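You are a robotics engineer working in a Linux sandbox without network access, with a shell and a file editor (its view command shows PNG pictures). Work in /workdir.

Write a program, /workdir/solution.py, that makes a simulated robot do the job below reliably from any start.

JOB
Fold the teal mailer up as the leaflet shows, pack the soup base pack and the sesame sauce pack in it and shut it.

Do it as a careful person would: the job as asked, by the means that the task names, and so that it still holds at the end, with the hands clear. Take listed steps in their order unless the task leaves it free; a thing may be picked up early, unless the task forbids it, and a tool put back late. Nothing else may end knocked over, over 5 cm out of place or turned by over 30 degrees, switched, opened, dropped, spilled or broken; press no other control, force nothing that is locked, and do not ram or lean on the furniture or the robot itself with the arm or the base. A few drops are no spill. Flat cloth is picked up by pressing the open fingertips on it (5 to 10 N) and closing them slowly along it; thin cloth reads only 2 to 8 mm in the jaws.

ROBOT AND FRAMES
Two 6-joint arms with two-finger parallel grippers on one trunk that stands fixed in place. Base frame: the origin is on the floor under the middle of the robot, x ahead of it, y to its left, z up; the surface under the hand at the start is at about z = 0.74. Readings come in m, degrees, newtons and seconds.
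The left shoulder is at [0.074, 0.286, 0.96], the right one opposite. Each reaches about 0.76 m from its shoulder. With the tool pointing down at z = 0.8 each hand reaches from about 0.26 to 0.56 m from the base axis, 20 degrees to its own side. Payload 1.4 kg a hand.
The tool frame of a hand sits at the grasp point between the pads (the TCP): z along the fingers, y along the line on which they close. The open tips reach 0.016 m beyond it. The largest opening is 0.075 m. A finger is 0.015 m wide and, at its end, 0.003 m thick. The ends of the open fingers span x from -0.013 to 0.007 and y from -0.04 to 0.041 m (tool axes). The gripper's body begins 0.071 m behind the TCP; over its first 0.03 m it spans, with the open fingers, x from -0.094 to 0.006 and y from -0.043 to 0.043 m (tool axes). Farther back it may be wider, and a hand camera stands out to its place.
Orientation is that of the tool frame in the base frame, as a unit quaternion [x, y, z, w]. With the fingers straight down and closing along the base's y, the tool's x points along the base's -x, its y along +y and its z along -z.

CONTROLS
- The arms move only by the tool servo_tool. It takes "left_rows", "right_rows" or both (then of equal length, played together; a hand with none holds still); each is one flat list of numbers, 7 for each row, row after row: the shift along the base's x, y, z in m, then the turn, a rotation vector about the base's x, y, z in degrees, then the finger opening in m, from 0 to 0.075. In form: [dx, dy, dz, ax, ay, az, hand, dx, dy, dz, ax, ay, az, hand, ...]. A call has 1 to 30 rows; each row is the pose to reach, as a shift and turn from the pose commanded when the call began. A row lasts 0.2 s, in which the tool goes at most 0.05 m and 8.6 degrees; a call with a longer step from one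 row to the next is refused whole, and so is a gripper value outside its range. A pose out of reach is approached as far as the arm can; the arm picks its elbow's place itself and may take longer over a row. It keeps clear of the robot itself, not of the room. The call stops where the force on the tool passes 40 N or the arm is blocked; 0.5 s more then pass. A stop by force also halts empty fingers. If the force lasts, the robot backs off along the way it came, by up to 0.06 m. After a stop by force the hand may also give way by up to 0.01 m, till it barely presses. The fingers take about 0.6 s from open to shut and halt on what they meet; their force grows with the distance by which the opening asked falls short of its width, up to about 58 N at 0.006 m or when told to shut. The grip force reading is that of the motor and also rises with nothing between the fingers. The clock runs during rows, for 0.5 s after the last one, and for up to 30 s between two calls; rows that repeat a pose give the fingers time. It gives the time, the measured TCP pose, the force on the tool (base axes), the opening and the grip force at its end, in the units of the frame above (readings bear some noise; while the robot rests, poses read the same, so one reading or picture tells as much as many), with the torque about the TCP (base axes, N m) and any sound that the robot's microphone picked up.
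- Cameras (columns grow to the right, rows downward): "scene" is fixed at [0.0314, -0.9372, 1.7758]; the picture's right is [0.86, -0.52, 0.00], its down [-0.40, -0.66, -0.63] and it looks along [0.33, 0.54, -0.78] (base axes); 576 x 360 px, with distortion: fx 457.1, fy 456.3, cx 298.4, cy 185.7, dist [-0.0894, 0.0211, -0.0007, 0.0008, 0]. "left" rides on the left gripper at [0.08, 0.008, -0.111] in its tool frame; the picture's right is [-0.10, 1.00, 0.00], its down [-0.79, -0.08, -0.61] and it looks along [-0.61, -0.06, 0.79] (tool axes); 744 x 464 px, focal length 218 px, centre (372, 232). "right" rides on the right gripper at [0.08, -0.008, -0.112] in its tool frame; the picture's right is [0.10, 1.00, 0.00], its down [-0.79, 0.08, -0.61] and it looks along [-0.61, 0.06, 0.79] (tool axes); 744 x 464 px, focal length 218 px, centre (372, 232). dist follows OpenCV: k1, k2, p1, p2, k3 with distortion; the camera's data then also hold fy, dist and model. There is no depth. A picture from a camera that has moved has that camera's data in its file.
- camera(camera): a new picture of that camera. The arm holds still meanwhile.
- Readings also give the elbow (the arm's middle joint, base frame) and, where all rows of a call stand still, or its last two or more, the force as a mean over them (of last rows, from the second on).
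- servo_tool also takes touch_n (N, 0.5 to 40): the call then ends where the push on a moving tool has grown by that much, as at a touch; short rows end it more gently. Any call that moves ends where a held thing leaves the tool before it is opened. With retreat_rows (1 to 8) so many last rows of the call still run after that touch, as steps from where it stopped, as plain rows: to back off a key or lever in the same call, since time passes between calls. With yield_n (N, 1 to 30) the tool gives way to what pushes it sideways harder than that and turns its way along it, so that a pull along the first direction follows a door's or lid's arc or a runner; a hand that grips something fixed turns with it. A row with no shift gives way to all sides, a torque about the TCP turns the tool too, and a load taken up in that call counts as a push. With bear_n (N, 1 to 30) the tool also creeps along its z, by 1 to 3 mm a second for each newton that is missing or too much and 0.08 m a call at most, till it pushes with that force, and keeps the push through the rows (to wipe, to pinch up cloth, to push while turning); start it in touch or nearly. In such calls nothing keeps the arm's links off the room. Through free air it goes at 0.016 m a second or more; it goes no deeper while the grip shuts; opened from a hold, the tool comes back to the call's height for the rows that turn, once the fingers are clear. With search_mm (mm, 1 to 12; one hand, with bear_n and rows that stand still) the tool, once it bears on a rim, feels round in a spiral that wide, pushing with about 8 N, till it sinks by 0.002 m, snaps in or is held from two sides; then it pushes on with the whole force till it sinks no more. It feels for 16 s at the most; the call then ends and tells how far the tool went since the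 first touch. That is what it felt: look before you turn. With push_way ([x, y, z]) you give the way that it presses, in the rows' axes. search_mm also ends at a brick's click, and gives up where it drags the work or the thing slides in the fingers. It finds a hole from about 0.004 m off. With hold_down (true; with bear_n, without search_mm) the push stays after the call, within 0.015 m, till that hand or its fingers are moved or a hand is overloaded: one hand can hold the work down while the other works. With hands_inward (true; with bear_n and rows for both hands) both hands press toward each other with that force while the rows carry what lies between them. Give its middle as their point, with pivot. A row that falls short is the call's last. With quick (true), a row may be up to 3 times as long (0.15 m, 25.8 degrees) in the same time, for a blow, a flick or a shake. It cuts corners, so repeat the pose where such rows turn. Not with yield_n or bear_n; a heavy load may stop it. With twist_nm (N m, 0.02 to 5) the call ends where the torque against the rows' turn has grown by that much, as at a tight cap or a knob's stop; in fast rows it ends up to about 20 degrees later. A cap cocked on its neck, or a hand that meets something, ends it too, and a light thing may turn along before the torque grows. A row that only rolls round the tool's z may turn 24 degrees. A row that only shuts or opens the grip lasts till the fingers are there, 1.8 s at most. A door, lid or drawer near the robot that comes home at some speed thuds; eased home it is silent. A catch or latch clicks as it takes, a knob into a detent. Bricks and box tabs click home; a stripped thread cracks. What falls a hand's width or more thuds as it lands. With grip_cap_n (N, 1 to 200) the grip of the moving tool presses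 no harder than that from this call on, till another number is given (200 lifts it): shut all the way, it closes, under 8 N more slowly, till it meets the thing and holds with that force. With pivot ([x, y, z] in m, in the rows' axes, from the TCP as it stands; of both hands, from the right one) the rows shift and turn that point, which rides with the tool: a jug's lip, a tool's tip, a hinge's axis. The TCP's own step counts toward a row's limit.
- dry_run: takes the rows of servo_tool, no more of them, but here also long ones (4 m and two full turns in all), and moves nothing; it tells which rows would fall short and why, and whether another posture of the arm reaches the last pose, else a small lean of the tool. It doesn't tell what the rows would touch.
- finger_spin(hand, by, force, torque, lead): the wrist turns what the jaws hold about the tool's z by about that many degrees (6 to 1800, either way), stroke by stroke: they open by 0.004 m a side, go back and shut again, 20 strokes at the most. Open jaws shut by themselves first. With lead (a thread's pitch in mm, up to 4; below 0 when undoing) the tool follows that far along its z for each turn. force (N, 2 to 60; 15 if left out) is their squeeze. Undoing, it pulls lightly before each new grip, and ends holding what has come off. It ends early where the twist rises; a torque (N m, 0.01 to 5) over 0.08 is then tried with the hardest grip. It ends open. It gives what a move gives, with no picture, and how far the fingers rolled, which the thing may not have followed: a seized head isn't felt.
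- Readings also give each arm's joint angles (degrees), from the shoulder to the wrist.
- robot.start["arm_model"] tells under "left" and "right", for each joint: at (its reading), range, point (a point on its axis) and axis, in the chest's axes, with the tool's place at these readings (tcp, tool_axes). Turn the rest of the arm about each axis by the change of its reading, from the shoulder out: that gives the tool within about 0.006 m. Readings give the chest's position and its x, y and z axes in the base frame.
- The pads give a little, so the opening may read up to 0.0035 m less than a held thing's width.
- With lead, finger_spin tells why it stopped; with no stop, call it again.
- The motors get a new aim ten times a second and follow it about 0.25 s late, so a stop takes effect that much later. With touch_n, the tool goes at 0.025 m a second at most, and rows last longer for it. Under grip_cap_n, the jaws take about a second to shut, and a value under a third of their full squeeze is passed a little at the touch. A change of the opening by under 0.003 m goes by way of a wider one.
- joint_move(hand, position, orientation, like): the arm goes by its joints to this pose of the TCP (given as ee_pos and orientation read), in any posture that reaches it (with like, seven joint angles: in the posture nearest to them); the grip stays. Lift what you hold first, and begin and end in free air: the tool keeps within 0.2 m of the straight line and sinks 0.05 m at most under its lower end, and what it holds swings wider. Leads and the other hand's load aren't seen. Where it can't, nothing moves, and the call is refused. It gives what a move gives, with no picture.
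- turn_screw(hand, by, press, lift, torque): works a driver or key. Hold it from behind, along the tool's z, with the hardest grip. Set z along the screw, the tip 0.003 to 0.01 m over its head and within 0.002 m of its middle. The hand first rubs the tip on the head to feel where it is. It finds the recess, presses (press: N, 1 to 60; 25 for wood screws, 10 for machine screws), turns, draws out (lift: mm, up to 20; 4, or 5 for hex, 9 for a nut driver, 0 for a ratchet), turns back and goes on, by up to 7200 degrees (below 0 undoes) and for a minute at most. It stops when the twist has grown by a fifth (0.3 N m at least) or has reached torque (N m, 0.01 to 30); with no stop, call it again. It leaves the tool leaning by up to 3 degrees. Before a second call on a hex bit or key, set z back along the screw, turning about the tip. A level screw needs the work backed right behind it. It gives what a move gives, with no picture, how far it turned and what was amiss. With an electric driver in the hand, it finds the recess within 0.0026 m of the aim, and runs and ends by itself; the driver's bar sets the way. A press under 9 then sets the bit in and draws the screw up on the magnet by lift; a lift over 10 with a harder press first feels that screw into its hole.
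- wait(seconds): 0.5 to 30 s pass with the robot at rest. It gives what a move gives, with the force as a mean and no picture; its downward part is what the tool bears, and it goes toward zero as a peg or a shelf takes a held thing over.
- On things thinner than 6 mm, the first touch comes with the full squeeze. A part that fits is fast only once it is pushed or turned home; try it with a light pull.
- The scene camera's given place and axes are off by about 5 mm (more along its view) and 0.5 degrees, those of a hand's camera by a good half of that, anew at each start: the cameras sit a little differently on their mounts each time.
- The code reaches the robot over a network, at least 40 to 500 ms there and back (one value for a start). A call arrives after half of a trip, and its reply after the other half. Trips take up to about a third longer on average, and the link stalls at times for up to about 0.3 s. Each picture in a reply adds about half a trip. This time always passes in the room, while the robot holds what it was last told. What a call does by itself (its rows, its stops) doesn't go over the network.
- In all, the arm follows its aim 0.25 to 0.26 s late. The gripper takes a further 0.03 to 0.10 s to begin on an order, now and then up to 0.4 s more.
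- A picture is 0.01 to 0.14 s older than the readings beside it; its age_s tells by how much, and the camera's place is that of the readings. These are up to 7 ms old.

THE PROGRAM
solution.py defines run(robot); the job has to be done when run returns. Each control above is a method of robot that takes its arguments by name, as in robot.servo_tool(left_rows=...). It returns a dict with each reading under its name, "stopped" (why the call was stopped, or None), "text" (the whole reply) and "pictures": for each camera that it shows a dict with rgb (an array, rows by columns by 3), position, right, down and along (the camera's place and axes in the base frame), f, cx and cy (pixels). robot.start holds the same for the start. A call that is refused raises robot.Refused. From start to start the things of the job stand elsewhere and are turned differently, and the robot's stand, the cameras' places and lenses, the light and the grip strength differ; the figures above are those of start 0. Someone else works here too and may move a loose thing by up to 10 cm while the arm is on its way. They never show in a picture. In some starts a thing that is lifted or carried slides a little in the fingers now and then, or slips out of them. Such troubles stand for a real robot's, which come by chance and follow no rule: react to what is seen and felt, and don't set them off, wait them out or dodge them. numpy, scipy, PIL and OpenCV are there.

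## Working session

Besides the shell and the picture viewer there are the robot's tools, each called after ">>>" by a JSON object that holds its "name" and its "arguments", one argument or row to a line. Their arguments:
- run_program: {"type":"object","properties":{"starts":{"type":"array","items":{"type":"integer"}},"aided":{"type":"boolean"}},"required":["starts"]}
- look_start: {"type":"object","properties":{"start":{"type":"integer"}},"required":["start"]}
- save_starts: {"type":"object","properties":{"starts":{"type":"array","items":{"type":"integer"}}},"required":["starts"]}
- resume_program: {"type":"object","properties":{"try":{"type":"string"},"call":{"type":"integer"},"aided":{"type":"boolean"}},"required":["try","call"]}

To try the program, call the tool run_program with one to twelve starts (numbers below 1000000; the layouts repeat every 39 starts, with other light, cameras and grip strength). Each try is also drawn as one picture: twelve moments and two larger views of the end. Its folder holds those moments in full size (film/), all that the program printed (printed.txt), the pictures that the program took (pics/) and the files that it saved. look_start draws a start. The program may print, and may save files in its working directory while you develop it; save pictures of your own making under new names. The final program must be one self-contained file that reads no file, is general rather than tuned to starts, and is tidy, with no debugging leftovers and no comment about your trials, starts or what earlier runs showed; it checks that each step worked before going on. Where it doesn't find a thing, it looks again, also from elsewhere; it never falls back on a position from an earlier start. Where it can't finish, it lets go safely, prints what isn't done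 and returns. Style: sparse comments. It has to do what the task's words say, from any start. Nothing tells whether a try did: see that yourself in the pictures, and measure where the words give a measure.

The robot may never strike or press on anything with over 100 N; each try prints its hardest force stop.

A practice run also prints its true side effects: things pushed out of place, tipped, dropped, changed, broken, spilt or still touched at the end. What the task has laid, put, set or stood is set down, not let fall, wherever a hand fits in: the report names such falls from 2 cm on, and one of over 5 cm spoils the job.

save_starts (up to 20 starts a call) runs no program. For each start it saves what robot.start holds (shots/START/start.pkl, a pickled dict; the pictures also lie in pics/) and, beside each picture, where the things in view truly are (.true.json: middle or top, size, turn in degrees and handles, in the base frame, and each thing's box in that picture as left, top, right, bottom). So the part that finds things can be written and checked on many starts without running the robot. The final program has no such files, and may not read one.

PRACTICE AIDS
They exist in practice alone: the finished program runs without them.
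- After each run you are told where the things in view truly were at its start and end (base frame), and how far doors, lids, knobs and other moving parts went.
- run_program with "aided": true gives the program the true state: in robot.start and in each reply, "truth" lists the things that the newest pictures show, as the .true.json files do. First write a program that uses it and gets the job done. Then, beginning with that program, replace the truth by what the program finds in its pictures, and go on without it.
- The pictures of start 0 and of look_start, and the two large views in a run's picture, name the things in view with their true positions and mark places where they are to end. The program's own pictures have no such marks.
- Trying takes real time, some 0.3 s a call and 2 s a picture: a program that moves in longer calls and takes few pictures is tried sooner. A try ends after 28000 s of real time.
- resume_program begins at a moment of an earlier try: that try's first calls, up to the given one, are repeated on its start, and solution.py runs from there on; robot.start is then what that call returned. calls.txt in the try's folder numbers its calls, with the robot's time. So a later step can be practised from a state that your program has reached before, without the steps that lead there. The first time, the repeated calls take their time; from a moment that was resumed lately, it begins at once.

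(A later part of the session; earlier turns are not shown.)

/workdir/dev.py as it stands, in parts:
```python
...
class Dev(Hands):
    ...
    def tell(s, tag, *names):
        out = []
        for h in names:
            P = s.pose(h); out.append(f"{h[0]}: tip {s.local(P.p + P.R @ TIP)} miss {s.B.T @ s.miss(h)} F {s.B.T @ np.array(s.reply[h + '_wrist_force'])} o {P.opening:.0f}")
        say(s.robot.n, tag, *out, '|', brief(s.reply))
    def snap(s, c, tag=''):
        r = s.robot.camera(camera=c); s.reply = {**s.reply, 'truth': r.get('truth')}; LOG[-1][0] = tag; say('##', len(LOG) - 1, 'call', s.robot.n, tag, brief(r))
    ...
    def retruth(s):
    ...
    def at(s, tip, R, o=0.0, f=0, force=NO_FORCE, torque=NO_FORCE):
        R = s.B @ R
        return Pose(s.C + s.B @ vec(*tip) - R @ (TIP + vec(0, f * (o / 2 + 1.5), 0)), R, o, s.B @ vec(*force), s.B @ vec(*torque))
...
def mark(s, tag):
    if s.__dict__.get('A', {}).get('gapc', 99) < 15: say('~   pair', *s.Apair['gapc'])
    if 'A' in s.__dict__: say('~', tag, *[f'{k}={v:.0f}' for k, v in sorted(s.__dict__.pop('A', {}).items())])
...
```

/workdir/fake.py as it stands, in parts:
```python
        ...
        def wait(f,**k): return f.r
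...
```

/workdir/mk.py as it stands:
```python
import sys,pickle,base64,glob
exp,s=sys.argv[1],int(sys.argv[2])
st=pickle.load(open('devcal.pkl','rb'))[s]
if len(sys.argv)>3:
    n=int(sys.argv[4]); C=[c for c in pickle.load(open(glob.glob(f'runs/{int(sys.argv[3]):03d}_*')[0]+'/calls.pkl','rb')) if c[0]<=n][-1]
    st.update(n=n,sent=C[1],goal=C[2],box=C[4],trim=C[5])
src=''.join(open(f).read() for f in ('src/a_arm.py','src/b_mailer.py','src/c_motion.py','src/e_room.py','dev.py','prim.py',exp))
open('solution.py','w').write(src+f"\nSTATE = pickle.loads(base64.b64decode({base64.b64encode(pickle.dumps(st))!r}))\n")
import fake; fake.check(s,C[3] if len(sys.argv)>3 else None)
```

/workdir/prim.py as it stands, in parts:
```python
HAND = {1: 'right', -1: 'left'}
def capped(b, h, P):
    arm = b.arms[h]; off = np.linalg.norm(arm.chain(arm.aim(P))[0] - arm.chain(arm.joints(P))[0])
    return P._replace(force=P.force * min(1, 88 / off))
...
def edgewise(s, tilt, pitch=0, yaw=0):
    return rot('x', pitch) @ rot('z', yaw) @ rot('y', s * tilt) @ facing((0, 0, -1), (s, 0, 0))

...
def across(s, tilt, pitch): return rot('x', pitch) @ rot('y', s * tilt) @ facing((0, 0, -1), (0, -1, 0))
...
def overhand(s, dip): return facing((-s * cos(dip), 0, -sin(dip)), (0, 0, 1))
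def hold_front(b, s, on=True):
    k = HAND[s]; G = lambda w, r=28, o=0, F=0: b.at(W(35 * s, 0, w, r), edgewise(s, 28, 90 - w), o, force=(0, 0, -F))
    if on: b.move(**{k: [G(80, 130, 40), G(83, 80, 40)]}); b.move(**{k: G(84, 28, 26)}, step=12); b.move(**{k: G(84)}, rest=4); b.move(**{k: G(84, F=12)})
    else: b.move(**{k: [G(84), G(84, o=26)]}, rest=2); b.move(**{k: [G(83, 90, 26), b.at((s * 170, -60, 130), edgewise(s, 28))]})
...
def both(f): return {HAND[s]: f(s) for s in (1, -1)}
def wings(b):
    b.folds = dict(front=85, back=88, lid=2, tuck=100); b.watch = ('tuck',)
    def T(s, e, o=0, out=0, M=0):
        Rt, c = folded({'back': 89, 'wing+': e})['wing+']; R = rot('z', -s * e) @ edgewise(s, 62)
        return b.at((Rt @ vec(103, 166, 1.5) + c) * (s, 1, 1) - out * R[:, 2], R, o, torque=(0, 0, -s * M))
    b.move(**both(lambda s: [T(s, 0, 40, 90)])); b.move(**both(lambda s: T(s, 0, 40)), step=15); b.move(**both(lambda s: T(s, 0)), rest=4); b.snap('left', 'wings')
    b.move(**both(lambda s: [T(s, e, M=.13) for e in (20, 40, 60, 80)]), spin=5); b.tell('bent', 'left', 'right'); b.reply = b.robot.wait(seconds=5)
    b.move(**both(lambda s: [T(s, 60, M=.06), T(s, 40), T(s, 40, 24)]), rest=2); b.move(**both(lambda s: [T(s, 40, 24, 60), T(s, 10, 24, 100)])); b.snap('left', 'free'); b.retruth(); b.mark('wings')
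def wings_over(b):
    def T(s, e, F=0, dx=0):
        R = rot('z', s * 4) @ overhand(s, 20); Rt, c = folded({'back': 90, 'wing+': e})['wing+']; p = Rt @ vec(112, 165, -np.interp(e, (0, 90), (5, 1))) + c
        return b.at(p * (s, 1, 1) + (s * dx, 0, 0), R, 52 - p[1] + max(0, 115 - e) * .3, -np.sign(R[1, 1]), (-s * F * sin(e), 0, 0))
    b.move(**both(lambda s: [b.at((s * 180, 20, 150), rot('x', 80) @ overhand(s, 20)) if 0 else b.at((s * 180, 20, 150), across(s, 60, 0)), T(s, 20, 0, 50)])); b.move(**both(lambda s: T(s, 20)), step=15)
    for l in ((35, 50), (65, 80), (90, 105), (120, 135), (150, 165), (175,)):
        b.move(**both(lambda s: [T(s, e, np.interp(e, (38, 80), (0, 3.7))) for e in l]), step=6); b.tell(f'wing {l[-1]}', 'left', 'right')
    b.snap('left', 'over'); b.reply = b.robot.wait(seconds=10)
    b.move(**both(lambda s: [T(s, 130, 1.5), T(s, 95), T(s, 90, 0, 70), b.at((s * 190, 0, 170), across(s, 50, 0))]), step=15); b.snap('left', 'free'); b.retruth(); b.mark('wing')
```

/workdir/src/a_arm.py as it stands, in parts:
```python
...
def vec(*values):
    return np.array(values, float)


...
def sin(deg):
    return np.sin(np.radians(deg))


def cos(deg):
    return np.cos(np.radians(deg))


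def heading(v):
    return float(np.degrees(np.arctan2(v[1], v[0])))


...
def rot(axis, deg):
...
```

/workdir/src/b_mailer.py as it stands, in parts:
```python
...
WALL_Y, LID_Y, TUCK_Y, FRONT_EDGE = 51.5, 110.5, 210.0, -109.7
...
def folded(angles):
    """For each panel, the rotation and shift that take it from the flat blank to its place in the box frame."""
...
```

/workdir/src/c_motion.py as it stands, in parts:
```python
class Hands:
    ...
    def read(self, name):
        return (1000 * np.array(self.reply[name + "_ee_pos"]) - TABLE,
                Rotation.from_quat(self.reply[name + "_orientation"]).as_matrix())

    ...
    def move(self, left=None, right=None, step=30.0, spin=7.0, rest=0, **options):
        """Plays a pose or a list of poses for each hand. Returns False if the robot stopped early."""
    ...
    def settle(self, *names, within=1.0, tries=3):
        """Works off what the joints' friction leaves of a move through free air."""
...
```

>>> {"name": "resume_program", "arguments": {
  "try": "056_start38",
  "call": 274,
  "aided": true
}}

```text
start 38: the program ran to its end; ended at 681 s after 53 calls; force stops 0; side effects: none; picture: runs/060_start38/film.png
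truly, at the start (base frame, m): teal mailer middle [0.376, -0.141, 0.741], turned -92.0 degrees; soup base pack middle [0.367, 0.159, 0.748], turned 19.0 degrees; teal mailer inside top [0.38, -0.141, 0.743], turned -92.0 degrees; sesame sauce pack middle [0.517, 0.159, 0.748], turned 48.0 degrees; teal mailer right front ear middle [0.292, -0.245, 0.741], turned to -0.0 degrees (shut 90.0, open 0.0); teal mailer right outer wall middle [0.371, -0.259, 0.741], turned to -0.0 degrees (shut 90.0, open 0.0); teal mailer front wall middle [0.295, -0.137, 0.741], turned to 0.0 degrees (shut 90.0, open 0.0); teal mailer right wall top middle [0.37, -0.291, 0.741], turned to -0.0 degrees (shut 90.0, open 0.0); teal mailer right inner wall middle [0.368, -0.323, 0.741], turned to -0.0 degrees (shut 90.0, open 0.0); teal mailer right back ear middle [0.451, -0.251, 0.741], turned to 0.0 degrees (shut 90.0, open 0.0); teal mailer back wall middle [0.457, -0.144, 0.741], turned to -0.0 degrees (shut 90.0, open 0.0); teal mailer left front ear middle [0.301, -0.03, 0.741], turned to -0.0 degrees (shut 90.0, open 0.0); teal mailer left outer wall middle [0.381, -0.023, 0.741], turned to -0.0 degrees (shut 90.0, open 0.0); teal mailer right lid wing middle [0.532, -0.246, 0.741], turned to 0.0 degrees (shut 90.0, open 0.0); teal mailer left back ear middle [0.46, -0.036, 0.741], turned to 0.0 degrees (shut 90.0, open 0.0); teal mailer lid middle [0.536, -0.147, 0.741], turned to -0.0 degrees (shut 90.0, open 0.0)
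truly, at the end (base frame, m): teal mailer middle [0.374, -0.04, 0.741], turned -95.0 degrees; soup base pack middle [0.374, -0.039, 0.751], turned -94.0 degrees; teal mailer inside top [0.378, -0.041, 0.743], turned -95.0 degrees; sesame sauce pack middle [0.371, -0.038, 0.768], turned -93.0 degrees; teal mailer right lid wing middle [0.404, -0.115, 0.851], turned to 103.1 degrees (shut 90.0, open 0.0); teal mailer left lid wing middle [0.415, 0.028, 0.851], turned to 103.3 degrees (shut 90.0, open 0.0); teal mailer right wall top middle [0.367, -0.125, 0.801], turned to 78.3 degrees (shut 90.0, open 0.0); teal mailer left wall top middle [0.381, 0.044, 0.801], turned to 80.0 degrees (shut 90.0, open 0.0); teal mailer right outer wall middle [0.367, -0.129, 0.771], turned to 89.6 degrees (shut 90.0, open 0.0); teal mailer left outer wall middle [0.381, 0.048, 0.771], turned to 89.6 degrees (shut 90.0, open 0.0); teal mailer right inner wall middle [0.368, -0.122, 0.773], turned to 100.9 degrees (shut 90.0, open 0.0); teal mailer right back ear middle [0.398, -0.128, 0.771], turned to 89.4 degrees (shut 90.0, open 0.0); teal mailer right front ear middle [0.335, -0.123, 0.772], turned to 89.4 degrees (shut 90.0, open 0.0); teal mailer left inner wall middle [0.381, 0.041, 0.773], turned to 99.2 degrees (shut 90.0, open 0.0); teal mailer left back ear middle [0.411, 0.042, 0.771], turned to 89.4 degrees (shut 90.0, open 0.0); teal mailer left front ear middle [0.349, 0.047, 0.772], turned to 89.4 degrees (shut 90.0, open 0.0)
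truly, parts that move: teal mailer right front ear turns from 90 (shut) to 0 (open) degrees: -0 at the start, -0 to 89.5 on the way, 89.4 at the end; teal mailer right outer wall turns from 90 (shut) to 0 (open) degrees: -0 at the start, -0 to 89.6 on the way, 89.6 at the end; teal mailer front wall turns from 90 (shut) to 0 (open) degrees: 0 at the start, 0 to 83.4 on the way, 83.3 at the end; teal mailer right wall top turns from 90 (shut) to 0 (open) degrees: -0 at the start, -0 to 78.3 on the way, 78.3 at the end; teal mailer right inner wall turns from 90 (shut) to 0 (open) degrees: -0 at the start, -0 to 100.9 on the way, 100.9 at the end; teal mailer right back ear turns from 90 (shut) to 0 (open) degrees: 0 at the start, 0 to 89.4 on the way, 89.4 at the end; teal mailer back wall turns from 90 (shut) to 0 (open) degrees: -0 at the start, -0 to 88.3 on the way, 87 at the end; teal mailer left front ear turns from 90 (shut) to 0 (open) degrees: -0 at the start, -0 to 89.6 on the way, 89.4 at the end
```

```bash
cd /workdir && ./ll 2 4 5 7 8 9
```

```text
## 0 call 275 box=[372,-39,741],-96,0 bw=88 fw=82
box [372. -39.] -95.8
## 1 call 284 tuck box=[371,-39,741],-96,0 bw=88 fw=83
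285 bent r: tip [50.8 25.3 175. ] miss [0.8 2. -2.5] F [-0.2 -6.6 2.6] o 7 | box=[375,-37,741],-93,0 bw=87 fw=83 l=2 tf=65
286 bent r: tip [51.4 19.4 154.4] miss [1.4 0.8 -5.6] F [2.7 4.1 -3.8] o 7 | box=[375,-37,742],-93,0 bw=87 fw=83 l=3 tf=96
287 bent r: tip [53.3 26.4 134.2] miss [3.3 3.1 -8.3] F [0.4 -3.3 -2.8] o 7 | box=[375,-37,742],-93,0 fw=83 l=2 tf=126
## 2 call 288 bent box=[375,-37,742],-93,0 bw=87 fw=83 l=2 tf=126
## 3 call 292 free box=[375,-37,741],-94,0 bw=87 fw=83
box [375. -38.] -95.2
296 over 90 f=0.1 r: tip [19.1 34.3 152.6] miss [-0.9 -2.1 -6.4] F [-1.2 2.1 1.7] o 54 | box=[375,-38,741],-95,0 bw=87 l=5 tf=101
297 over 110 f=0.0 r: tip [20.2 34. 144.8] miss [0.2 -2.1 -4.5] F [0.4 1.5 2.7] o 39 | box=[375,-38,741],-95,0 bw=87 l=7 tf=115
298 over 150 f=1.1 r: tip [19.8 41.4 136.6] miss [-0.2 -2. 5.7] F [3.7 -3.8 5. ] o 23 | box=[375,-38,741],-95,0 bw=87 l=5 tf=140
 !! 299 ['stopped in row 1 (right hand): the held thing left the tool; the commanded pose is now the measured one']
300 over 165 f=2.5 r: tip [20.6 49.5 132.4] miss [0.6 2. 5.6] F [-0.9 -1.4 3. ] o 10 | box=[374,-37,741],-95,0 bw=87 l=3 tf=165
301 over 175 f=26.0 r: tip [21.1 50.2 130.2] miss [1.1 -0.3 4.8] F [-2.6 3.5 5.2] o 6 | box=[373,-37,741],-96,0 bw=87 l=4 tf=172
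## 4 call 302 over box=[373,-37,741],-96,0 bw=87 l=4 tf=172
## 5 call 305 free box=[373,-38,741],-96,0 fw=83 tf=104
box [372.8 -37.5] -95.7
## 6 call 309 wings box=[373,-38,741],-95,0 l=3 tf=104
310 bent l: tip [-81.4 27.7 117.1] miss [0.2 -0.2 0.7] F [-2.7 -2. 0.5] o 2 r: tip [83.5 28.6 115.9] miss [2. 0.7 -0.5] F [1.8 -0.2 -0.9] o 2 | box=[377,-39,741],-95,0 l=3 llw=79 rlw=81 tf=104
## 7 call 314 free box=[378,-39,741],-95,0 llw=43 rlw=44 tf=104
box [377.7 -39. ] -94.9
317 wing 50 l: tip [-102.5 51.5 111.3] miss [-1.4 0.6 -3.7] F [-1.6 2.3 -0.4] o 44 r: tip [103.1 50.5 112.3] miss [1.9 -0.4 -2.7] F [1.7 3.3 -1.6] o 44 | box=[378,-39,741],-95,0 l=2 llw=48 rlw=49 tf=104
318 wing 80 l: tip [-82.7 40.2 112.5] miss [1.6 -1.3 -2.5] F [-2.2 4.1 -2.8] o 45 r: tip [82.7 40.3 112.6] miss [-1.6 -1.2 -2.4] F [1.8 1.6 -1.2] o 45 | box=[374,-38,741],-95,0 llw=80 rlw=80 tf=104
319 wing 105 l: tip [-67.8 36.6 113.4] miss [1.1 -0.9 -1.6] F [-2. 1.8 -0.5] o 38 r: tip [67.5 36.4 112.5] miss [-1.4 -1.1 -2.5] F [1.1 0.2 -2.5] o 38 | box=[372,-39,741],-95,0 llw=103 rlw=106 tf=104
320 wing 135 l: tip [-52.7 39. 115.1] miss [0.3 -0.9 0.1] F [-1.7 1.3 -0.3] o 27 r: tip [53.4 38.5 114.2] miss [0.4 -1.5 -0.8] F [1.9 -2.4 0.3] o 25 | box=[371,-38,741],-96,0 bw=87 llw=134 rlw=137 tf=104
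321 wing 165 l: tip [-46. 47.6 116.5] miss [-2.7 0.2 1.5] F [-1.9 -1.2 1.6] o 12 r: tip [45.5 48. 114.8] miss [2.2 0.5 -0.2] F [0.9 -2.1 1.2] o 12 | box=[372,-39,741],-95,0 bw=87 llw=162 rlw=164 tf=104
322 wing 175 l: tip [-45.3 50.6 116.9] miss [-3.3 0.2 1.9] F [-1.8 -1.6 1. ] o 6 r: tip [45.5 51.1 114.6] miss [3.5 0.6 -0.4] F [0.2 -4. 2.2] o 6 | box=[374,-40,741],-94,0 bw=87 llw=172 rlw=172 tf=104
## 8 call 323 over box=[374,-40,741],-94,0 bw=87 llw=172 rlw=172 tf=104
## 9 call 326 free box=[374,-40,741],-95,0 llw=103 rlw=103 tf=104
box [374. -40.] -94.6
## 10 call 327 box=[374,-40,741],-95,0 llw=103 rlw=103 tf=104
```

```bash
cd /workdir && cat >> prim.py <<'E'
def shut(b, s=1):
    h = HAND[s]; b.watch = ()
    def T(l, Fn=0, Fr=0, up=0):
        Rt, c = folded(dict(back=90, lid=l))['lid']; p = Rt @ vec(s * 5, np.interp(l, (15, 60), (201, 190)), -1) + c
        R = edgewise(s, 25, np.interp(l, (0, 20, 60), (0, -14, 0)))
        return b.at(p + (0, 0, up), R, np.interp(l, (-6, 0, 25, 60), (34, 24, 24, 0)), np.sign(R[1, 1]), Fn * Rt[:, 2] - Fr * Rt[:, 1])
    b.move(**{h: [b.at((s * 100, 20, 220), across(s, 20, 0), 34), T(-6, up=50)]}); b.move(**{h: T(-6, up=8)}, step=15); b.settle(h); b.move(**{h: T(-6, 0, 4)}, step=5); b.tell('on', h)
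    for l in ((0, 7, 14), (22, 30), (40, 50), (60, 70), (80, 90)):
        b.move(**{h: [T(a, np.interp(a, (0, 14), (0, 2.8)), np.interp(a, (15, 60), (4, 0))) for a in l]}, step=8); b.tell(f'lid {l[-1]}', h)
    for F in (6, 12, 18): b.move(**{h: capped(b, h, T(90, F))}); b.tell(f'press {F}', h)
    b.snap('left', 'pressed'); b.reply = b.robot.wait(seconds=10)
    b.move(**{h: [T(90, 2), T(90), T(90, up=30), T(70, up=80)]}, step=8); b.snap('left', 'free'); b.reply = b.robot.wait(seconds=20); b.snap('right', 'later'); b.mark('shut')
E
cat > e9.py <<'E'
def main(b):
    b.snap('left'); b.retruth(); shut(b); b.snap('scene')
E
python3 mk.py e9.py 38 60 326
```

```text
~ shut gap=136 gapc=139 rbody=130 rcam=122 roff=-61 rslack=15 rx=273
fake ok
```

>>> {"name": "resume_program", "arguments": {
  "try": "060_start38",
  "call": 326,
  "aided": true
}}

```text
start 38: the program ran to its end; ended at 738 s after 21 calls; force stops 0; side effects: none; picture: runs/061_start38/film.png
truly, at the start (base frame, m): teal mailer middle [0.376, -0.141, 0.741], turned -92.0 degrees; soup base pack middle [0.367, 0.159, 0.748], turned 19.0 degrees; teal mailer inside top [0.38, -0.141, 0.743], turned -92.0 degrees; sesame sauce pack middle [0.517, 0.159, 0.748], turned 48.0 degrees; teal mailer right front ear middle [0.292, -0.245, 0.741], turned to -0.0 degrees (shut 90.0, open 0.0); teal mailer right outer wall middle [0.371, -0.259, 0.741], turned to -0.0 degrees (shut 90.0, open 0.0); teal mailer front wall middle [0.295, -0.137, 0.741], turned to 0.0 degrees (shut 90.0, open 0.0); teal mailer right wall top middle [0.37, -0.291, 0.741], turned to -0.0 degrees (shut 90.0, open 0.0); teal mailer right inner wall middle [0.368, -0.323, 0.741], turned to -0.0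 degrees (shut 90.0, open 0.0); teal mailer right back ear middle [0.451, -0.251, 0.741], turned to 0.0 degrees (shut 90.0, open 0.0); teal mailer back wall middle [0.457, -0.144, 0.741], turned to -0.0 degrees (shut 90.0, open 0.0); teal mailer left front ear middle [0.301, -0.03, 0.741], turned to -0.0 degrees (shut 90.0, open 0.0); teal mailer left outer wall middle [0.381, -0.023, 0.741], turned to -0.0 degrees (shut 90.0, open 0.0); teal mailer right lid wing middle [0.532, -0.246, 0.741], turned to 0.0 degrees (shut 90.0, open 0.0); teal mailer left back ear middle [0.46, -0.036, 0.741], turned to 0.0 degrees (shut 90.0, open 0.0); teal mailer lid middle [0.536, -0.147, 0.741], turned to -0.0 degrees (shut 90.0, open 0.0)
truly, at the end (base frame, m): teal mailer middle [0.377, -0.04, 0.741], turned -96.0 degrees; sesame sauce pack middle [0.371, -0.037, 0.768], turned -95.0 degrees; teal mailer tuck flap middle [0.334, -0.036, 0.827], turned to 103.1 degrees (shut 90.0, open 0.0); teal mailer lid middle [0.384, -0.041, 0.826], turned to 57.7 degrees (shut 90.0, open 0.0); teal mailer right lid wing middle [0.366, -0.112, 0.808], turned to 102.7 degrees (shut 90.0, open 0.0); teal mailer left lid wing middle [0.381, 0.032, 0.808], turned to 102.8 degrees (shut 90.0, open 0.0); teal mailer front wall middle [0.322, -0.035, 0.77], turned to 83.2 degrees (shut 90.0, open 0.0); teal mailer left wall top middle [0.385, 0.045, 0.801], turned to 79.7 degrees (shut 90.0, open 0.0); teal mailer right front ear middle [0.336, -0.122, 0.772], turned to 89.4 degrees (shut 90.0, open 0.0); teal mailer back wall middle [0.428, -0.045, 0.771], turned to 91.3 degrees (shut 90.0, open 0.0); teal mailer left front ear middle [0.353, 0.048, 0.772], turned to 89.4 degrees (shut 90.0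, open 0.0); teal mailer left outer wall middle [0.386, 0.048, 0.771], turned to 89.6 degrees (shut 90.0, open 0.0); leaflet middle [0.796, 0.05, 0.873], turned -89.0 degrees
truly, parts that move: teal mailer right front ear turns from 90 (shut) to 0 (open) degrees: -0 at the start, -0 to 89.5 on the way, 89.4 at the end; teal mailer right outer wall turns from 90 (shut) to 0 (open) degrees: -0 at the start, -0 to 89.6 on the way, 89.6 at the end; teal mailer front wall turns from 90 (shut) to 0 (open) degrees: 0 at the start, 0 to 83.4 on the way, 83.2 at the end; teal mailer right wall top turns from 90 (shut) to 0 (open) degrees: -0 at the start, -0 to 78.3 on the way, 78.1 at the end; teal mailer right inner wall turns from 90 (shut) to 0 (open) degrees: -0 at the start, -0 to 101.1 on the way, 101.1 at the end; teal mailer right back ear turns from 90 (shut) to 0 (open) degrees: 0 at the start, 0 to 89.5 on the way, 89.5 at the end; teal mailer back wall turns from 90 (shut) to 0 (open) degrees: -0 at the start, -0 to 91.3 on the way, 91.3 at the end; teal mailer left front ear turns from 90 (shut) to 0 (open) degrees: -0 at the start, -0 to 89.6 on the way, 89.4 at the end
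```

```bash
cd /workdir && ./ll 0 1 2 3
```

```text
## 0 call 327 box=[374,-40,741],-95,0 bw=87 llw=103 rlw=103 tf=104
box [373.9 -40.2] -94.7
331 on r: tip [6. 38.4 146.5] miss [1. -6.5 -3.7] F [-0.1 1.2 4.1] o 34 | box=[374,-41,741],-95,0 bw=87 fw=83 l=6 llw=103 rlw=103 tf=116
332 lid 14 r: tip [7. 13.2 143.3] miss [2. -5.5 -7.9] F [-0.1 -0.1 2.3] o 24 | box=[371,-41,741],-96,0 bw=91 fw=83 l=17 llw=103 rlw=103 tf=112
 !! 333 ['stopped in row 4 (right hand): the held thing left the tool; the commanded pose is now the measured one']
334 lid 30 r: tip [5.1 -2.6 136.2] miss [0.1 -1.2 -2.9] F [2.3 -2.8 1.2] o 21 | box=[369,-40,741],-97,0 bw=91 fw=83 l=28 llw=103 rlw=103 tf=115
335 lid 50 r: tip [6.5 -30.8 113.9] miss [1.5 -16.2 -1.5] F [0.7 -0.2 5.9] o 11 | box=[369,-40,741],-97,0 bw=91 fw=83 l=54 llw=103 rlw=103 tf=116
336 lid 70 r: tip [7.2 -41.3 83. ] miss [2.2 -17.5 -7. ] F [-1.8 -0.1 2.3] o 0 | box=[376,-40,741],-96,0 bw=91 fw=83 l=78 llw=103 rlw=103 tf=105
337 lid 90 r: tip [7.9 -40.8 58.1] miss [2.9 -11.3 -4.9] F [2.2 -3.1 4.6] o 0 | box=[377,-40,741],-96,0 bw=91 fw=83 l=92 llw=103 rlw=103 tf=103
338 press 6 r: tip [8.2 -40.4 58.4] miss [3.2 -10.9 -4.6] F [0.6 -1.4 6.4] o 0 | box=[377,-40,741],-96,0 bw=91 fw=83 l=92 llw=103 rlw=103 tf=103
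339 press 12 r: tip [7.5 -39.4 59.2] miss [2.5 -9.9 -3.8] F [-0.2 -0.7 13.9] o 0 | box=[377,-40,741],-96,0 bw=91 fw=83 l=92 llw=103 rlw=103 tf=103
340 press 18 r: tip [6.4 -39.8 59.4] miss [1.4 -10.3 -3.6] F [0.7 -3.1 19.8] o 0 | box=[377,-40,741],-96,0 bw=91 fw=83 l=93 llw=103 rlw=103 tf=104
## 1 call 341 pressed box=[377,-40,741],-96,0 bw=91 fw=83 l=93 llw=103 rlw=103 tf=104
## 2 call 344 free box=[377,-40,741],-96,0 bw=91 fw=83 l=58 llw=103 rlw=103 tf=103
## 3 call 346 later box=[377,-40,741],-96,0 bw=91 fw=83 l=58 llw=103 rlw=103 tf=103
## 4 call 347 box=[377,-40,741],-96,0 bw=91 fw=83 l=58 llw=103 rlw=103 tf=103
```

View /workdir/v/a.png

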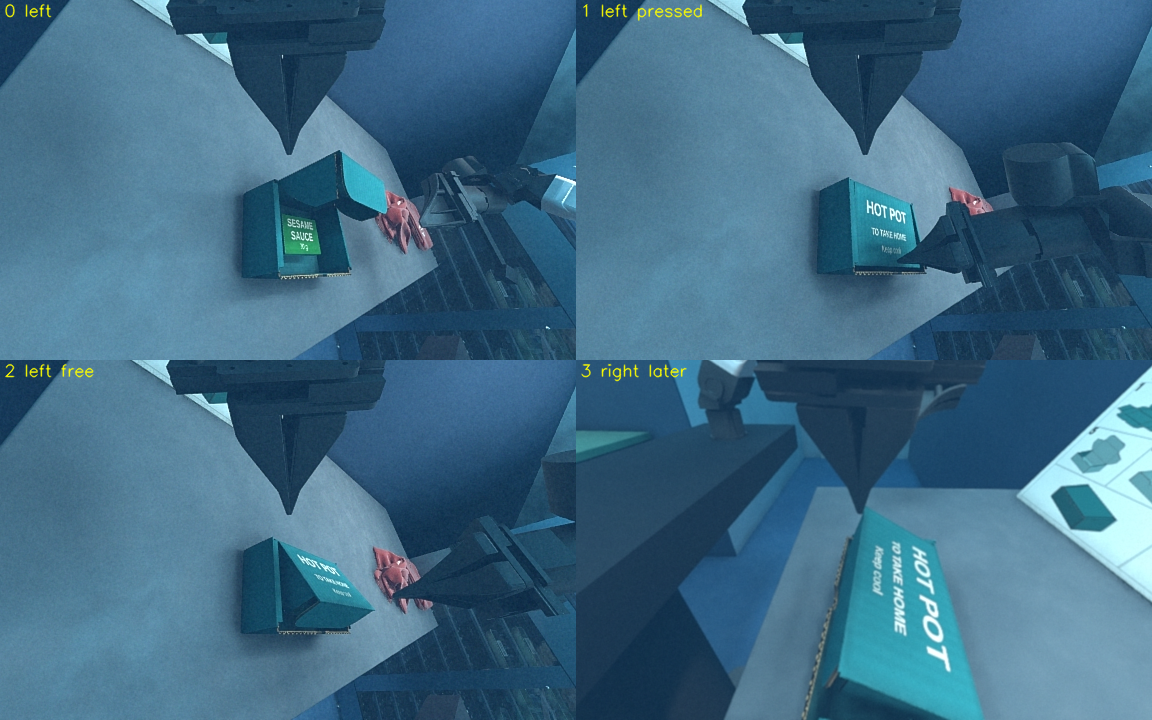

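```bash
cd /workdir && cat >> prim.py <<'E'
def wings_in(b):
    def T(s, e, l=0, F=0, dx=0, M=0):
        R = edgewise(s, 62); Rt, c = folded({'back': 90, 'lid': l, 'wing+': e})['wing+']; p = Rt @ vec(112, 172, -np.interp(e, (0, 90), (5, 3))) + c
        fy = M * 3; fz = (1000 * M / 2 - fy * (p[2] - 60.5)) / max(WALL_Y - p[1], 30)
        return b.at(p * (s, 1, 1) + (s * dx, 0, 0), R, 0, 0, (-s * F * sin(e), -fy, -fz))
    b.move(**both(lambda s: [T(s, 20, dx=50)])); b.move(**both(lambda s: T(s, 20)), step=15); b.settle('left', 'right')
    for l in ((35, 50, 65, 80), (90, 98)):
        b.move(**both(lambda s: [T(s, e, 0, np.interp(e, (42, 80), (0, 3.6))) for e in l]), step=6); b.tell(f'wing {l[-1]}', 'left', 'right')
    for l in ((7, 14), (22, 30), (38, 46)):
        b.move(**both(lambda s: [T(s, 98, a, 3.5, M=np.interp(a, (0, 14), (0, .22))) for a in l]), step=6); b.tell(f'lid {l[-1]}', 'left', 'right')
    b.snap('left', 'in'); b.reply = b.robot.wait(seconds=5)
    b.move(**both(lambda s: [T(s, 88, 46, 2, M=.15), T(s, 80, 44), T(s, 80, 40, dx=70)]), step=15); b.snap('left', 'free'); b.retruth(); b.mark('wing')
def shut(b, s=1):
    h = HAND[s]; b.watch = ()
    def T(l, t, M=0, up=0, pitch=None, o=None):
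        F = folded(dict(back=90, lid=l, tuck=t)); Rl, c = F['lid']; p = Rl @ vec(s * 5, 165, -1) + c; d = p - (F['tuck'][0] @ vec(s * 5, 240, 0) + F['tuck'][1])
        R = edgewise(s, 20, max(heading(d[1:]), -14) if pitch is None else pitch)
        return b.at(p + (0, 0, up + 2), R, np.linalg.norm(d) - 1.5 if o is None else o, np.sign(R[1, 1]), M / .0545 * vec(0, -.25 * cos(l), -(1 - .25 * cos(l) ** 2) / sin(l)))
    b.move(**{h: [b.at((s * 100, 0, 200), edgewise(s, 30), 75), T(25, 60, up=40, o=75)]}); b.move(**{h: [T(25, 60, o=72), T(35, 65, .05), T(44, 68, .2), T(52, 70, .3)]}, step=6); b.tell('on', h); b.snap('left', 'on')
    for l in (((52, 85), (52, 100)), ((54, 112),), ((60, 112), (66, 112)), ((75, 110),)):
        b.move(**{h: [T(*a, .3) for a in l]}, step=4, spin=3, rest=1); b.tell(f'lid {l[-1]}', h)
    b.snap('left', 'in'); b.move(**{h: [T(76, 90, .3), T(78, 90, .4, pitch=-3, o=72)]}, spin=4); b.tell('loose', h)
    for M in (.5, .7, .9): b.move(**{h: capped(b, h, T(90, 90, M, pitch=-3, o=72))}, step=5); b.tell(f'press {M}', h)
    b.snap('left', 'pressed'); b.reply = b.robot.wait(seconds=10)
    b.move(**{h: [T(90, 90, pitch=-3, o=72), T(90, 90, up=70, pitch=-3, o=72)]}, step=10); b.snap('left', 'free'); b.reply = b.robot.wait(seconds=30); b.snap('left', 'later'); b.mark('shut')
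E
cat > e9.py <<'E'
def main(b):
    b.snap('right'); hold_front(b,-1,False); b.snap('left'); b.retruth(); wings(b); wings_in(b); shut(b); b.snap('scene')
E
python3 mk.py e9.py 38 60 292
```

```text
~ wings gap=82 gapc=80 l:tuck=5 lbody=89 lcam=75 loff=-54 lslack=18 lx=219 r:tuck=5 rbody=133 rcam=75 roff=-3 rslack=11 rx=199
~ wing gap=148 gapc=120 l:tuck=10 lbody=110 lcam=36 loff=-13 lslack=25 lx=316 r:tuck=10 rbody=110 rcam=36 roff=-11 rslack=24 rx=288
~ shut gap=109 gapc=107 rbody=112 rcam=79 roff=-46 rslack=15 rx=253
fake ok
```

>>> {"name": "resume_program", "arguments": {
  "try": "060_start38",
  "call": 292,
  "aided": true
}}

```text
start 38: the program ran to its end; ended at 699 s after 46 calls; force stops 0; side effects: none; picture: runs/062_start38/film.png
truly, at the start (base frame, m): teal mailer middle [0.376, -0.141, 0.741], turned -92.0 degrees; soup base pack middle [0.367, 0.159, 0.748], turned 19.0 degrees; teal mailer inside top [0.38, -0.141, 0.743], turned -92.0 degrees; sesame sauce pack middle [0.517, 0.159, 0.748], turned 48.0 degrees; teal mailer right front ear middle [0.292, -0.245, 0.741], turned to -0.0 degrees (shut 90.0, open 0.0); teal mailer right outer wall middle [0.371, -0.259, 0.741], turned to -0.0 degrees (shut 90.0, open 0.0); teal mailer front wall middle [0.295, -0.137, 0.741], turned to 0.0 degrees (shut 90.0, open 0.0); teal mailer right wall top middle [0.37, -0.291, 0.741], turned to -0.0 degrees (shut 90.0, open 0.0); teal mailer right inner wall middle [0.368, -0.323, 0.741], turned to -0.0 degrees (shut 90.0, open 0.0); teal mailer right back ear middle [0.451, -0.251, 0.741], turned to 0.0 degrees (shut 90.0, open 0.0); teal mailer back wall middle [0.457, -0.144, 0.741], turned to -0.0 degrees (shut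 90.0, open 0.0); teal mailer left front ear middle [0.301, -0.03, 0.741], turned to -0.0 degrees (shut 90.0, open 0.0); teal mailer left outer wall middle [0.381, -0.023, 0.741], turned to -0.0 degrees (shut 90.0, open 0.0); teal mailer right lid wing middle [0.532, -0.246, 0.741], turned to 0.0 degrees (shut 90.0, open 0.0); teal mailer left back ear middle [0.46, -0.036, 0.741], turned to 0.0 degrees (shut 90.0, open 0.0); teal mailer lid middle [0.536, -0.147, 0.741], turned to -0.0 degrees (shut 90.0, open 0.0)
truly, at the end (base frame, m): teal mailer middle [0.373, -0.011, 0.741], turned -92.0 degrees; soup base pack middle [0.372, -0.009, 0.751], turned -92.0 degrees; teal mailer inside top [0.377, -0.011, 0.743], turned -92.0 degrees; sesame sauce pack middle [0.368, -0.008, 0.768], turned -91.0 degrees; teal mailer left lid wing middle [0.418, 0.078, 0.852], turned to 53.7 degrees (shut 90.0, open 0.0); teal mailer left wall top middle [0.376, 0.074, 0.801], turned to 80.0 degrees (shut 90.0, open 0.0); teal mailer left outer wall middle [0.376, 0.078, 0.771], turned to 89.6 degrees (shut 90.0, open 0.0); teal mailer left inner wall middle [0.375, 0.071, 0.773], turned to 99.2 degrees (shut 90.0, open 0.0); teal mailer tuck flap middle [0.414, -0.012, 0.914], turned to 62.5 degrees (shut 90.0, open 0.0); teal mailer left back ear middle [0.406, 0.073, 0.771], turned to 89.4 degrees (shut 90.0, open 0.0); teal mailer left front ear middle [0.343, 0.075, 0.772], turned to 89.4 degrees (shut 90.0, open 0.0); teal mailer right lid wing middle [0.412, -0.102, 0.852], turned to 53.7 degrees (shut 90.0, open 0.0); teal mailer right wall top middle [0.37, -0.096, 0.801], turned to 78.3 degrees (shut 90.0, open 0.0); teal mailer lid middle [0.432, -0.013, 0.85], turned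 to -1.4 degrees (shut 90.0, open 0.0); teal mailer front wall middle [0.318, -0.009, 0.771], turned to 83.4 degrees (shut 90.0, open 0.0); teal mailer right front ear middle [0.338, -0.095, 0.772], turned to 89.4 degrees (shut 90.0, open 0.0)
truly, parts that move: teal mailer right front ear turns from 90 (shut) to 0 (open) degrees: -0 at the start, -0 to 89.5 on the way, 89.4 at the end; teal mailer right outer wall turns from 90 (shut) to 0 (open) degrees: -0 at the start, -0 to 89.6 on the way, 89.6 at the end; teal mailer front wall turns from 90 (shut) to 0 (open) degrees: 0 at the start, 0 to 83.4 on the way, 83.4 at the end; teal mailer right wall top turns from 90 (shut) to 0 (open) degrees: -0 at the start, -0 to 78.3 on the way, 78.3 at the end; teal mailer right inner wall turns from 90 (shut) to 0 (open) degrees: -0 at the start, -0 to 100.9 on the way, 100.9 at the end; teal mailer right back ear turns from 90 (shut) to 0 (open) degrees: 0 at the start, 0 to 89.4 on the way, 89.4 at the end; teal mailer back wall turns from 90 (shut) to 0 (open) degrees: -0 at the start, -0 to 88.3 on the way, 86.6 at the end; teal mailer left front ear turns from 90 (shut) to 0 (open) degrees: -0 at the start, -0 to 89.6 on the way, 89.4 at the end
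```

```bash
cd /workdir && ./ll 4 5 6 7 8 10
```

```text
## 0 call 293 box=[375,-37,741],-94,0 bw=87 fw=83
## 1 call 296 box=[375,-38,741],-95,0 tf=74
box [374.7 -38. ] -94.9
## 2 call 300 wings box=[374,-37,741],-96,0 l=3 tf=74
301 bent l: tip [-83.1 27.4 116.9] miss [-1.5 -0.5 0.5] F [-1.6 -1. 0.8] o 2 r: tip [79.6 28.9 118.8] miss [-1.9 1. 2.4] F [0.9 -1.2 0.6] o 2 | box=[376,-36,742],-95,0 l=4 llw=79 rlw=80 tf=74
## 3 call 305 free box=[378,-36,741],-95,0 llw=43 rlw=43
box [378. -35.7] -95.2
311 wing 80 l: tip [-82.4 18.5 125.1] miss [5.3 0.6 3.1] F [-2.6 -1. 0. ] o 0 r: tip [85. 16.4 122.8] miss [-2.8 -1.4 0.8] F [2.4 4.9 -2. ] o 0 | box=[374,-36,742],-96,1 llw=85 rlw=86 tf=74
312 wing 98 l: tip [-73.1 17.3 125.4] miss [3.5 1.1 3.4] F [-3.4 2. -0.9] o 0 r: tip [74.5 16.4 122.5] miss [-2.1 0.2 0.5] F [2.4 1.4 -0.9] o 0 | box=[373,-36,742],-95,1 llw=104 rlw=103 tf=74
313 lid 14 l: tip [-72.9 -1.7 111.4] miss [3.7 -4. -0.2] F [-1.2 -4.5 0. ] o 0 r: tip [75.4 -1.4 110.7] miss [-1.2 -3.8 -0.9] F [1.4 0.8 0.4] o 0 | box=[369,-35,741],-95,0 llw=99 rlw=99
314 lid 30 l: tip [-69.5 -16.4 97.8] miss [7.1 -6.6 1.7] F [-0.7 1.3 0.3] o 0 r: tip [73.7 -16.4 96.6] miss [-2.9 -6.6 0.5] F [0.7 0.8 0.7] o 0 | box=[369,-35,741],-95,0 llw=54 rlw=54
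315 lid 46 l: tip [-69.7 -24.3 80.1] miss [6.9 -7. 2.2] F [-1.1 0.5 1.6] o 0 r: tip [73.5 -23.6 79.1] miss [-3.1 -6.4 1.2] F [-0.6 -2.9 1.7] o 0 | box=[369,-35,741],-95,0 llw=54 rlw=54
## 4 call 316 in box=[369,-35,741],-95,0 fw=83 llw=54 rlw=54
## 5 call 319 free box=[369,-35,741],-95,0 llw=54 rlw=54
box [369. -35.3] -95.2
321 on r: tip [16.5 -30.4 87.4] miss [11.5 -8.2 -16.3] F [-2.6 4.7 2.3] o 63 | box=[373,-11,741],-92,0 fw=83 llw=54 rlw=54 tf=138
## 6 call 322 on box=[373,-11,741],-92,0 fw=83 llw=54 rlw=54 tf=138
323 lid (52, 100) r: tip [19.3 -33.2 78.7] miss [14.3 -16.4 -19.3] F [-0.3 1.3 1.1] o 51 | box=[373,-11,741],-92,0 fw=83 llw=54 rlw=54
324 lid (54, 112) r: tip [21.2 -34. 73.5] miss [16.2 -18.9 -20.8] F [-0.9 1.3 -0.5] o 45 | box=[373,-11,741],-92,0 fw=83 llw=54 rlw=54
325 lid (66, 112) r: tip [23.2 -39.5 57.4] miss [18.2 -19.1 -22.3] F [-0.3 1.5 -0.4] o 45 | box=[373,-11,741],-92,0 fw=83 llw=54 rlw=54
326 lid (75, 110) r: tip [23.8 -41. 46.1] miss [18.8 -18.4 -22.2] F [-3.2 2.5 -1.5] o 46 | box=[373,-11,741],-92,0 fw=83 llw=54 rlw=54
## 7 call 327 in box=[373,-11,741],-92,0 fw=83 llw=54 rlw=54
328 loose r: tip [20. -49.1 60.5] miss [15. -10.3 -17.7] F [1.1 -1.2 1.1] o 72 | box=[373,-11,741],-92,0 fw=83 llw=54 rlw=54
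329 press 0.5 r: tip [21.3 -49.6 47.3] miss [16.3 -9.1 -19.7] F [0.1 0.4 0.3] o 72 | box=[373,-11,741],-92,0 fw=83 llw=54 rlw=54
330 press 0.7 r: tip [29. -53.2 38.6] miss [24. -12.7 -28.4] F [-0.4 -1.3 1. ] o 72 | box=[373,-11,741],-92,0 fw=83 llw=54 rlw=54
331 press 0.9 r: tip [35.2 -58.6 30.5] miss [30.2 -18.2 -36.5] F [-0.7 0.7 0.4] o 72 | box=[373,-11,741],-92,0 fw=83 llw=54 rlw=54
## 8 call 332 pressed box=[373,-11,741],-92,0 fw=83 llw=54 rlw=54
## 9 call 335 free box=[373,-11,741],-92,0 fw=83 llw=54 rlw=54 tf=62
## 10 call 337 later box=[373,-11,741],-92,0 fw=83 llw=54 rlw=54 tf=62
## 11 call 338 box=[373,-11,741],-92,0 fw=83 llw=54 rlw=54 tf=62
```

View /workdir/v/a.png

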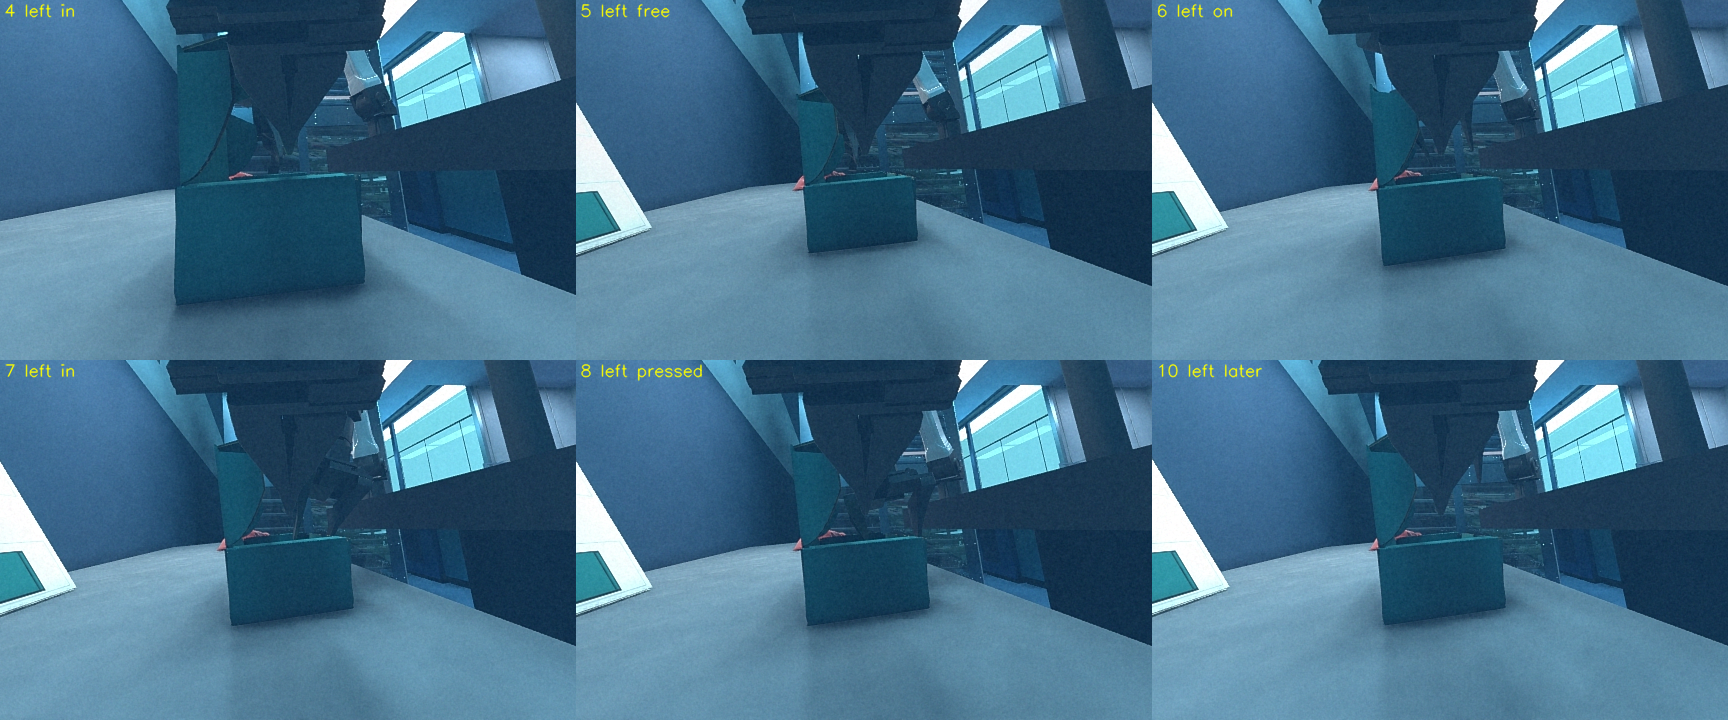

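```bash
cd /workdir && python3 - <<'E'
s=open('prim.py').read()
s=s.replace("for l in ((35, 50), (65, 80), (90, 105), (120, 135), (150, 165), (175,)):","for l in ((35, 50, 65, 80, 90, 105), (120, 135, 152)):")
s=s.replace("b.at((s * 180, 20, 150), rot('x', 80) @ overhand(s, 20)) if 0 else ","")
open('prim.py','w').write(s)
E
cat > e9.py <<'E'
def main(b):
    b.snap('left'); b.retruth(); wings_over(b); shut(b); b.snap('scene')
E
python3 mk.py e9.py 38 62 305
```

```text
~ wing gap=87 gapc=75 lbody=51 lcam=118 loff=-6 lslack=14 lx=359 rbody=51 rcam=117 roff=-7 rslack=13 rx=302
~ shut gap=127 gapc=129 rbody=112 rcam=127 roff=-48 rslack=14 rx=258
fake ok
```

>>> {"name": "resume_program", "arguments": {
  "try": "062_start38",
  "call": 305,
  "aided": true
}}

```text
start 38: the program ran to its end; ended at 644 s after 9 calls; force stops 0; side effects: kit box lid is still touched; kit box right dust is still touched; picture: runs/063_start38/film.png
truly, at the start (base frame, m): teal mailer middle [0.376, -0.141, 0.741], turned -92.0 degrees; soup base pack middle [0.367, 0.159, 0.748], turned 19.0 degrees; teal mailer inside top [0.38, -0.141, 0.743], turned -92.0 degrees; sesame sauce pack middle [0.517, 0.159, 0.748], turned 48.0 degrees; teal mailer right front ear middle [0.292, -0.245, 0.741], turned to -0.0 degrees (shut 90.0, open 0.0); teal mailer right outer wall middle [0.371, -0.259, 0.741], turned to -0.0 degrees (shut 90.0, open 0.0); teal mailer front wall middle [0.295, -0.137, 0.741], turned to 0.0 degrees (shut 90.0, open 0.0); teal mailer right wall top middle [0.37, -0.291, 0.741], turned to -0.0 degrees (shut 90.0, open 0.0); teal mailer right inner wall middle [0.368, -0.323, 0.741], turned to -0.0 degrees (shut 90.0, open 0.0);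 teal mailer right back ear middle [0.451, -0.251, 0.741], turned to 0.0 degrees (shut 90.0, open 0.0); teal mailer back wall middle [0.457, -0.144, 0.741], turned to -0.0 degrees (shut 90.0, open 0.0); teal mailer left front ear middle [0.301, -0.03, 0.741], turned to -0.0 degrees (shut 90.0, open 0.0); teal mailer left outer wall middle [0.381, -0.023, 0.741], turned to -0.0 degrees (shut 90.0, open 0.0); teal mailer right lid wing middle [0.532, -0.246, 0.741], turned to 0.0 degrees (shut 90.0, open 0.0); teal mailer left back ear middle [0.46, -0.036, 0.741], turned to 0.0 degrees (shut 90.0, open 0.0); teal mailer lid middle [0.536, -0.147, 0.741], turned to -0.0 degrees (shut 90.0, open 0.0)
truly, at the end (base frame, m): teal mailer middle [0.372, -0.137, 0.801], turned -39.0 degrees; teal mailer inside top [0.372, -0.136, 0.805], turned -39.0 degrees; teal mailer lid middle [0.316, -0.176, 0.902], turned to -0.9 degrees (shut 90.0, open 0.0); teal mailer tuck flap middle [0.275, -0.222, 0.913], turned to 73.4 degrees (shut 90.0, open 0.0); teal mailer right wall top middle [0.4, -0.227, 0.847], turned to 78.3 degrees (shut 90.0, open 0.0); teal mailer right inner wall middle [0.414, -0.207, 0.832], turned to 100.9 degrees (shut 90.0, open 0.0); teal mailer right outer wall middle [0.421, -0.21, 0.832], turned to 89.6 degrees (shut 90.0, open 0.0); teal mailer back wall middle [0.364, -0.129, 0.86], turned to 88.2 degrees (shut 90.0, open 0.0); teal mailer left lid wing middle [0.248, -0.135, 0.87], turned to 73.5 degrees (shut 90.0, open 0.0); teal mailer front wall middle [0.343, -0.182, 0.769], turned to 83.4 degrees (shut 90.0, open 0.0); teal mailer left wall top middle [0.27, -0.121, 0.815], turned to 80.0 degrees (shut 90.0, open 0.0); teal mailer left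 back ear middle [0.295, -0.087, 0.824], turned to 89.4 degrees (shut 90.0, open 0.0); teal mailer left outer wall middle [0.286, -0.101, 0.799], turned to 89.6 degrees (shut 90.0, open 0.0); teal mailer left front ear middle [0.282, -0.119, 0.773], turned to 89.4 degrees (shut 90.0, open 0.0); leaflet middle [0.796, 0.05, 0.873], turned -89.0 degrees
truly, parts that move: teal mailer right front ear turns from 90 (shut) to 0 (open) degrees: -0 at the start, -0 to 89.4 on the way, 89.4 at the end; teal mailer right outer wall turns from 90 (shut) to 0 (open) degrees: -0 at the start, -0 to 89.6 on the way, 89.6 at the end; teal mailer front wall turns from 90 (shut) to 0 (open) degrees: 0 at the start, 0 to 83.4 on the way, 83.4 at the end; teal mailer right wall top turns from 90 (shut) to 0 (open) degrees: -0 at the start, -0 to 78.3 on the way, 78.3 at the end; teal mailer right inner wall turns from 90 (shut) to 0 (open) degrees: -0 at the start, -0 to 100.9 on the way, 100.9 at the end; teal mailer right back ear turns from 90 (shut) to 0 (open) degrees: 0 at the start, 0 to 89.4 on the way, 89.4 at the end; teal mailer back wall turns from 90 (shut) to 0 (open) degrees: -0 at the start, -0 to 88.2 on the way, 88.2 at the end; teal mailer left front ear turns from 90 (shut) to 0 (open) degrees: -0 at the start, -0 to 89.4 on the way, 89.4 at the end
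```

```bash
cd /workdir && ./ll 2 3 4 5 6 7
```

```text
## 0 call 306 box=[378,-36,741],-95,0 llw=43 rlw=43
box [378. -35.7] -95.2
309 wing 105 l: tip [-68.7 36.8 111.3] miss [0.2 -0.7 -3.7] F [-1.3 2.1 -1.7] o 38 r: tip [65.9 35.1 112.7] miss [-3. -2.4 -2.3] F [1.4 -2.6 -0.2] o 38 | box=[373,-36,741],-97,0 llw=99 rlw=110 tf=74
310 wing 152 l: tip [-49.5 43.5 112.7] miss [-3. -0.4 -2.3] F [-1.7 3.5 -0.2] o 20 r: tip [45.8 42.1 115.6] miss [-0.7 -1.8 0.6] F [1.3 -1.9 2.6] o 19 | box=[369,-48,741],-96,0 bw=87 llw=128 rlw=160 tf=74
## 1 call 311 over box=[369,-48,741],-96,0 bw=87 llw=128 rlw=160 tf=74
## 2 call 314 free box=[372,-138,801],-39,60 bw=88 fw=83 llw=74 rlw=172 tf=73
box [370.6 -138.6] -34.9
EXC
File "solution.py", line 814, in main
b.snap('left'); b.retruth(); wings_over(b); shut(b); b.snap('scene')
File "solution.py", line 806, in shut
b.move(**{h: [b.at((s * 100, 0, 200), edgewise(s, 30), 75), T(25, 60, up=40, o=75)]}); b.move(**{h: [T(25, 60, o=72), T(35, 65, .05), T(44, 68, .2), T(52, 70, .3)]}, step
File "solution.py", line 296, in move
raise Failed(f"the {name} hand cannot reach {np.round(pose.p)} {np.round(q)}")
<run_path>.Failed: the right hand cannot reach [402. -222. 195.] [1. 36. 73. 88. 52. -64.]
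```

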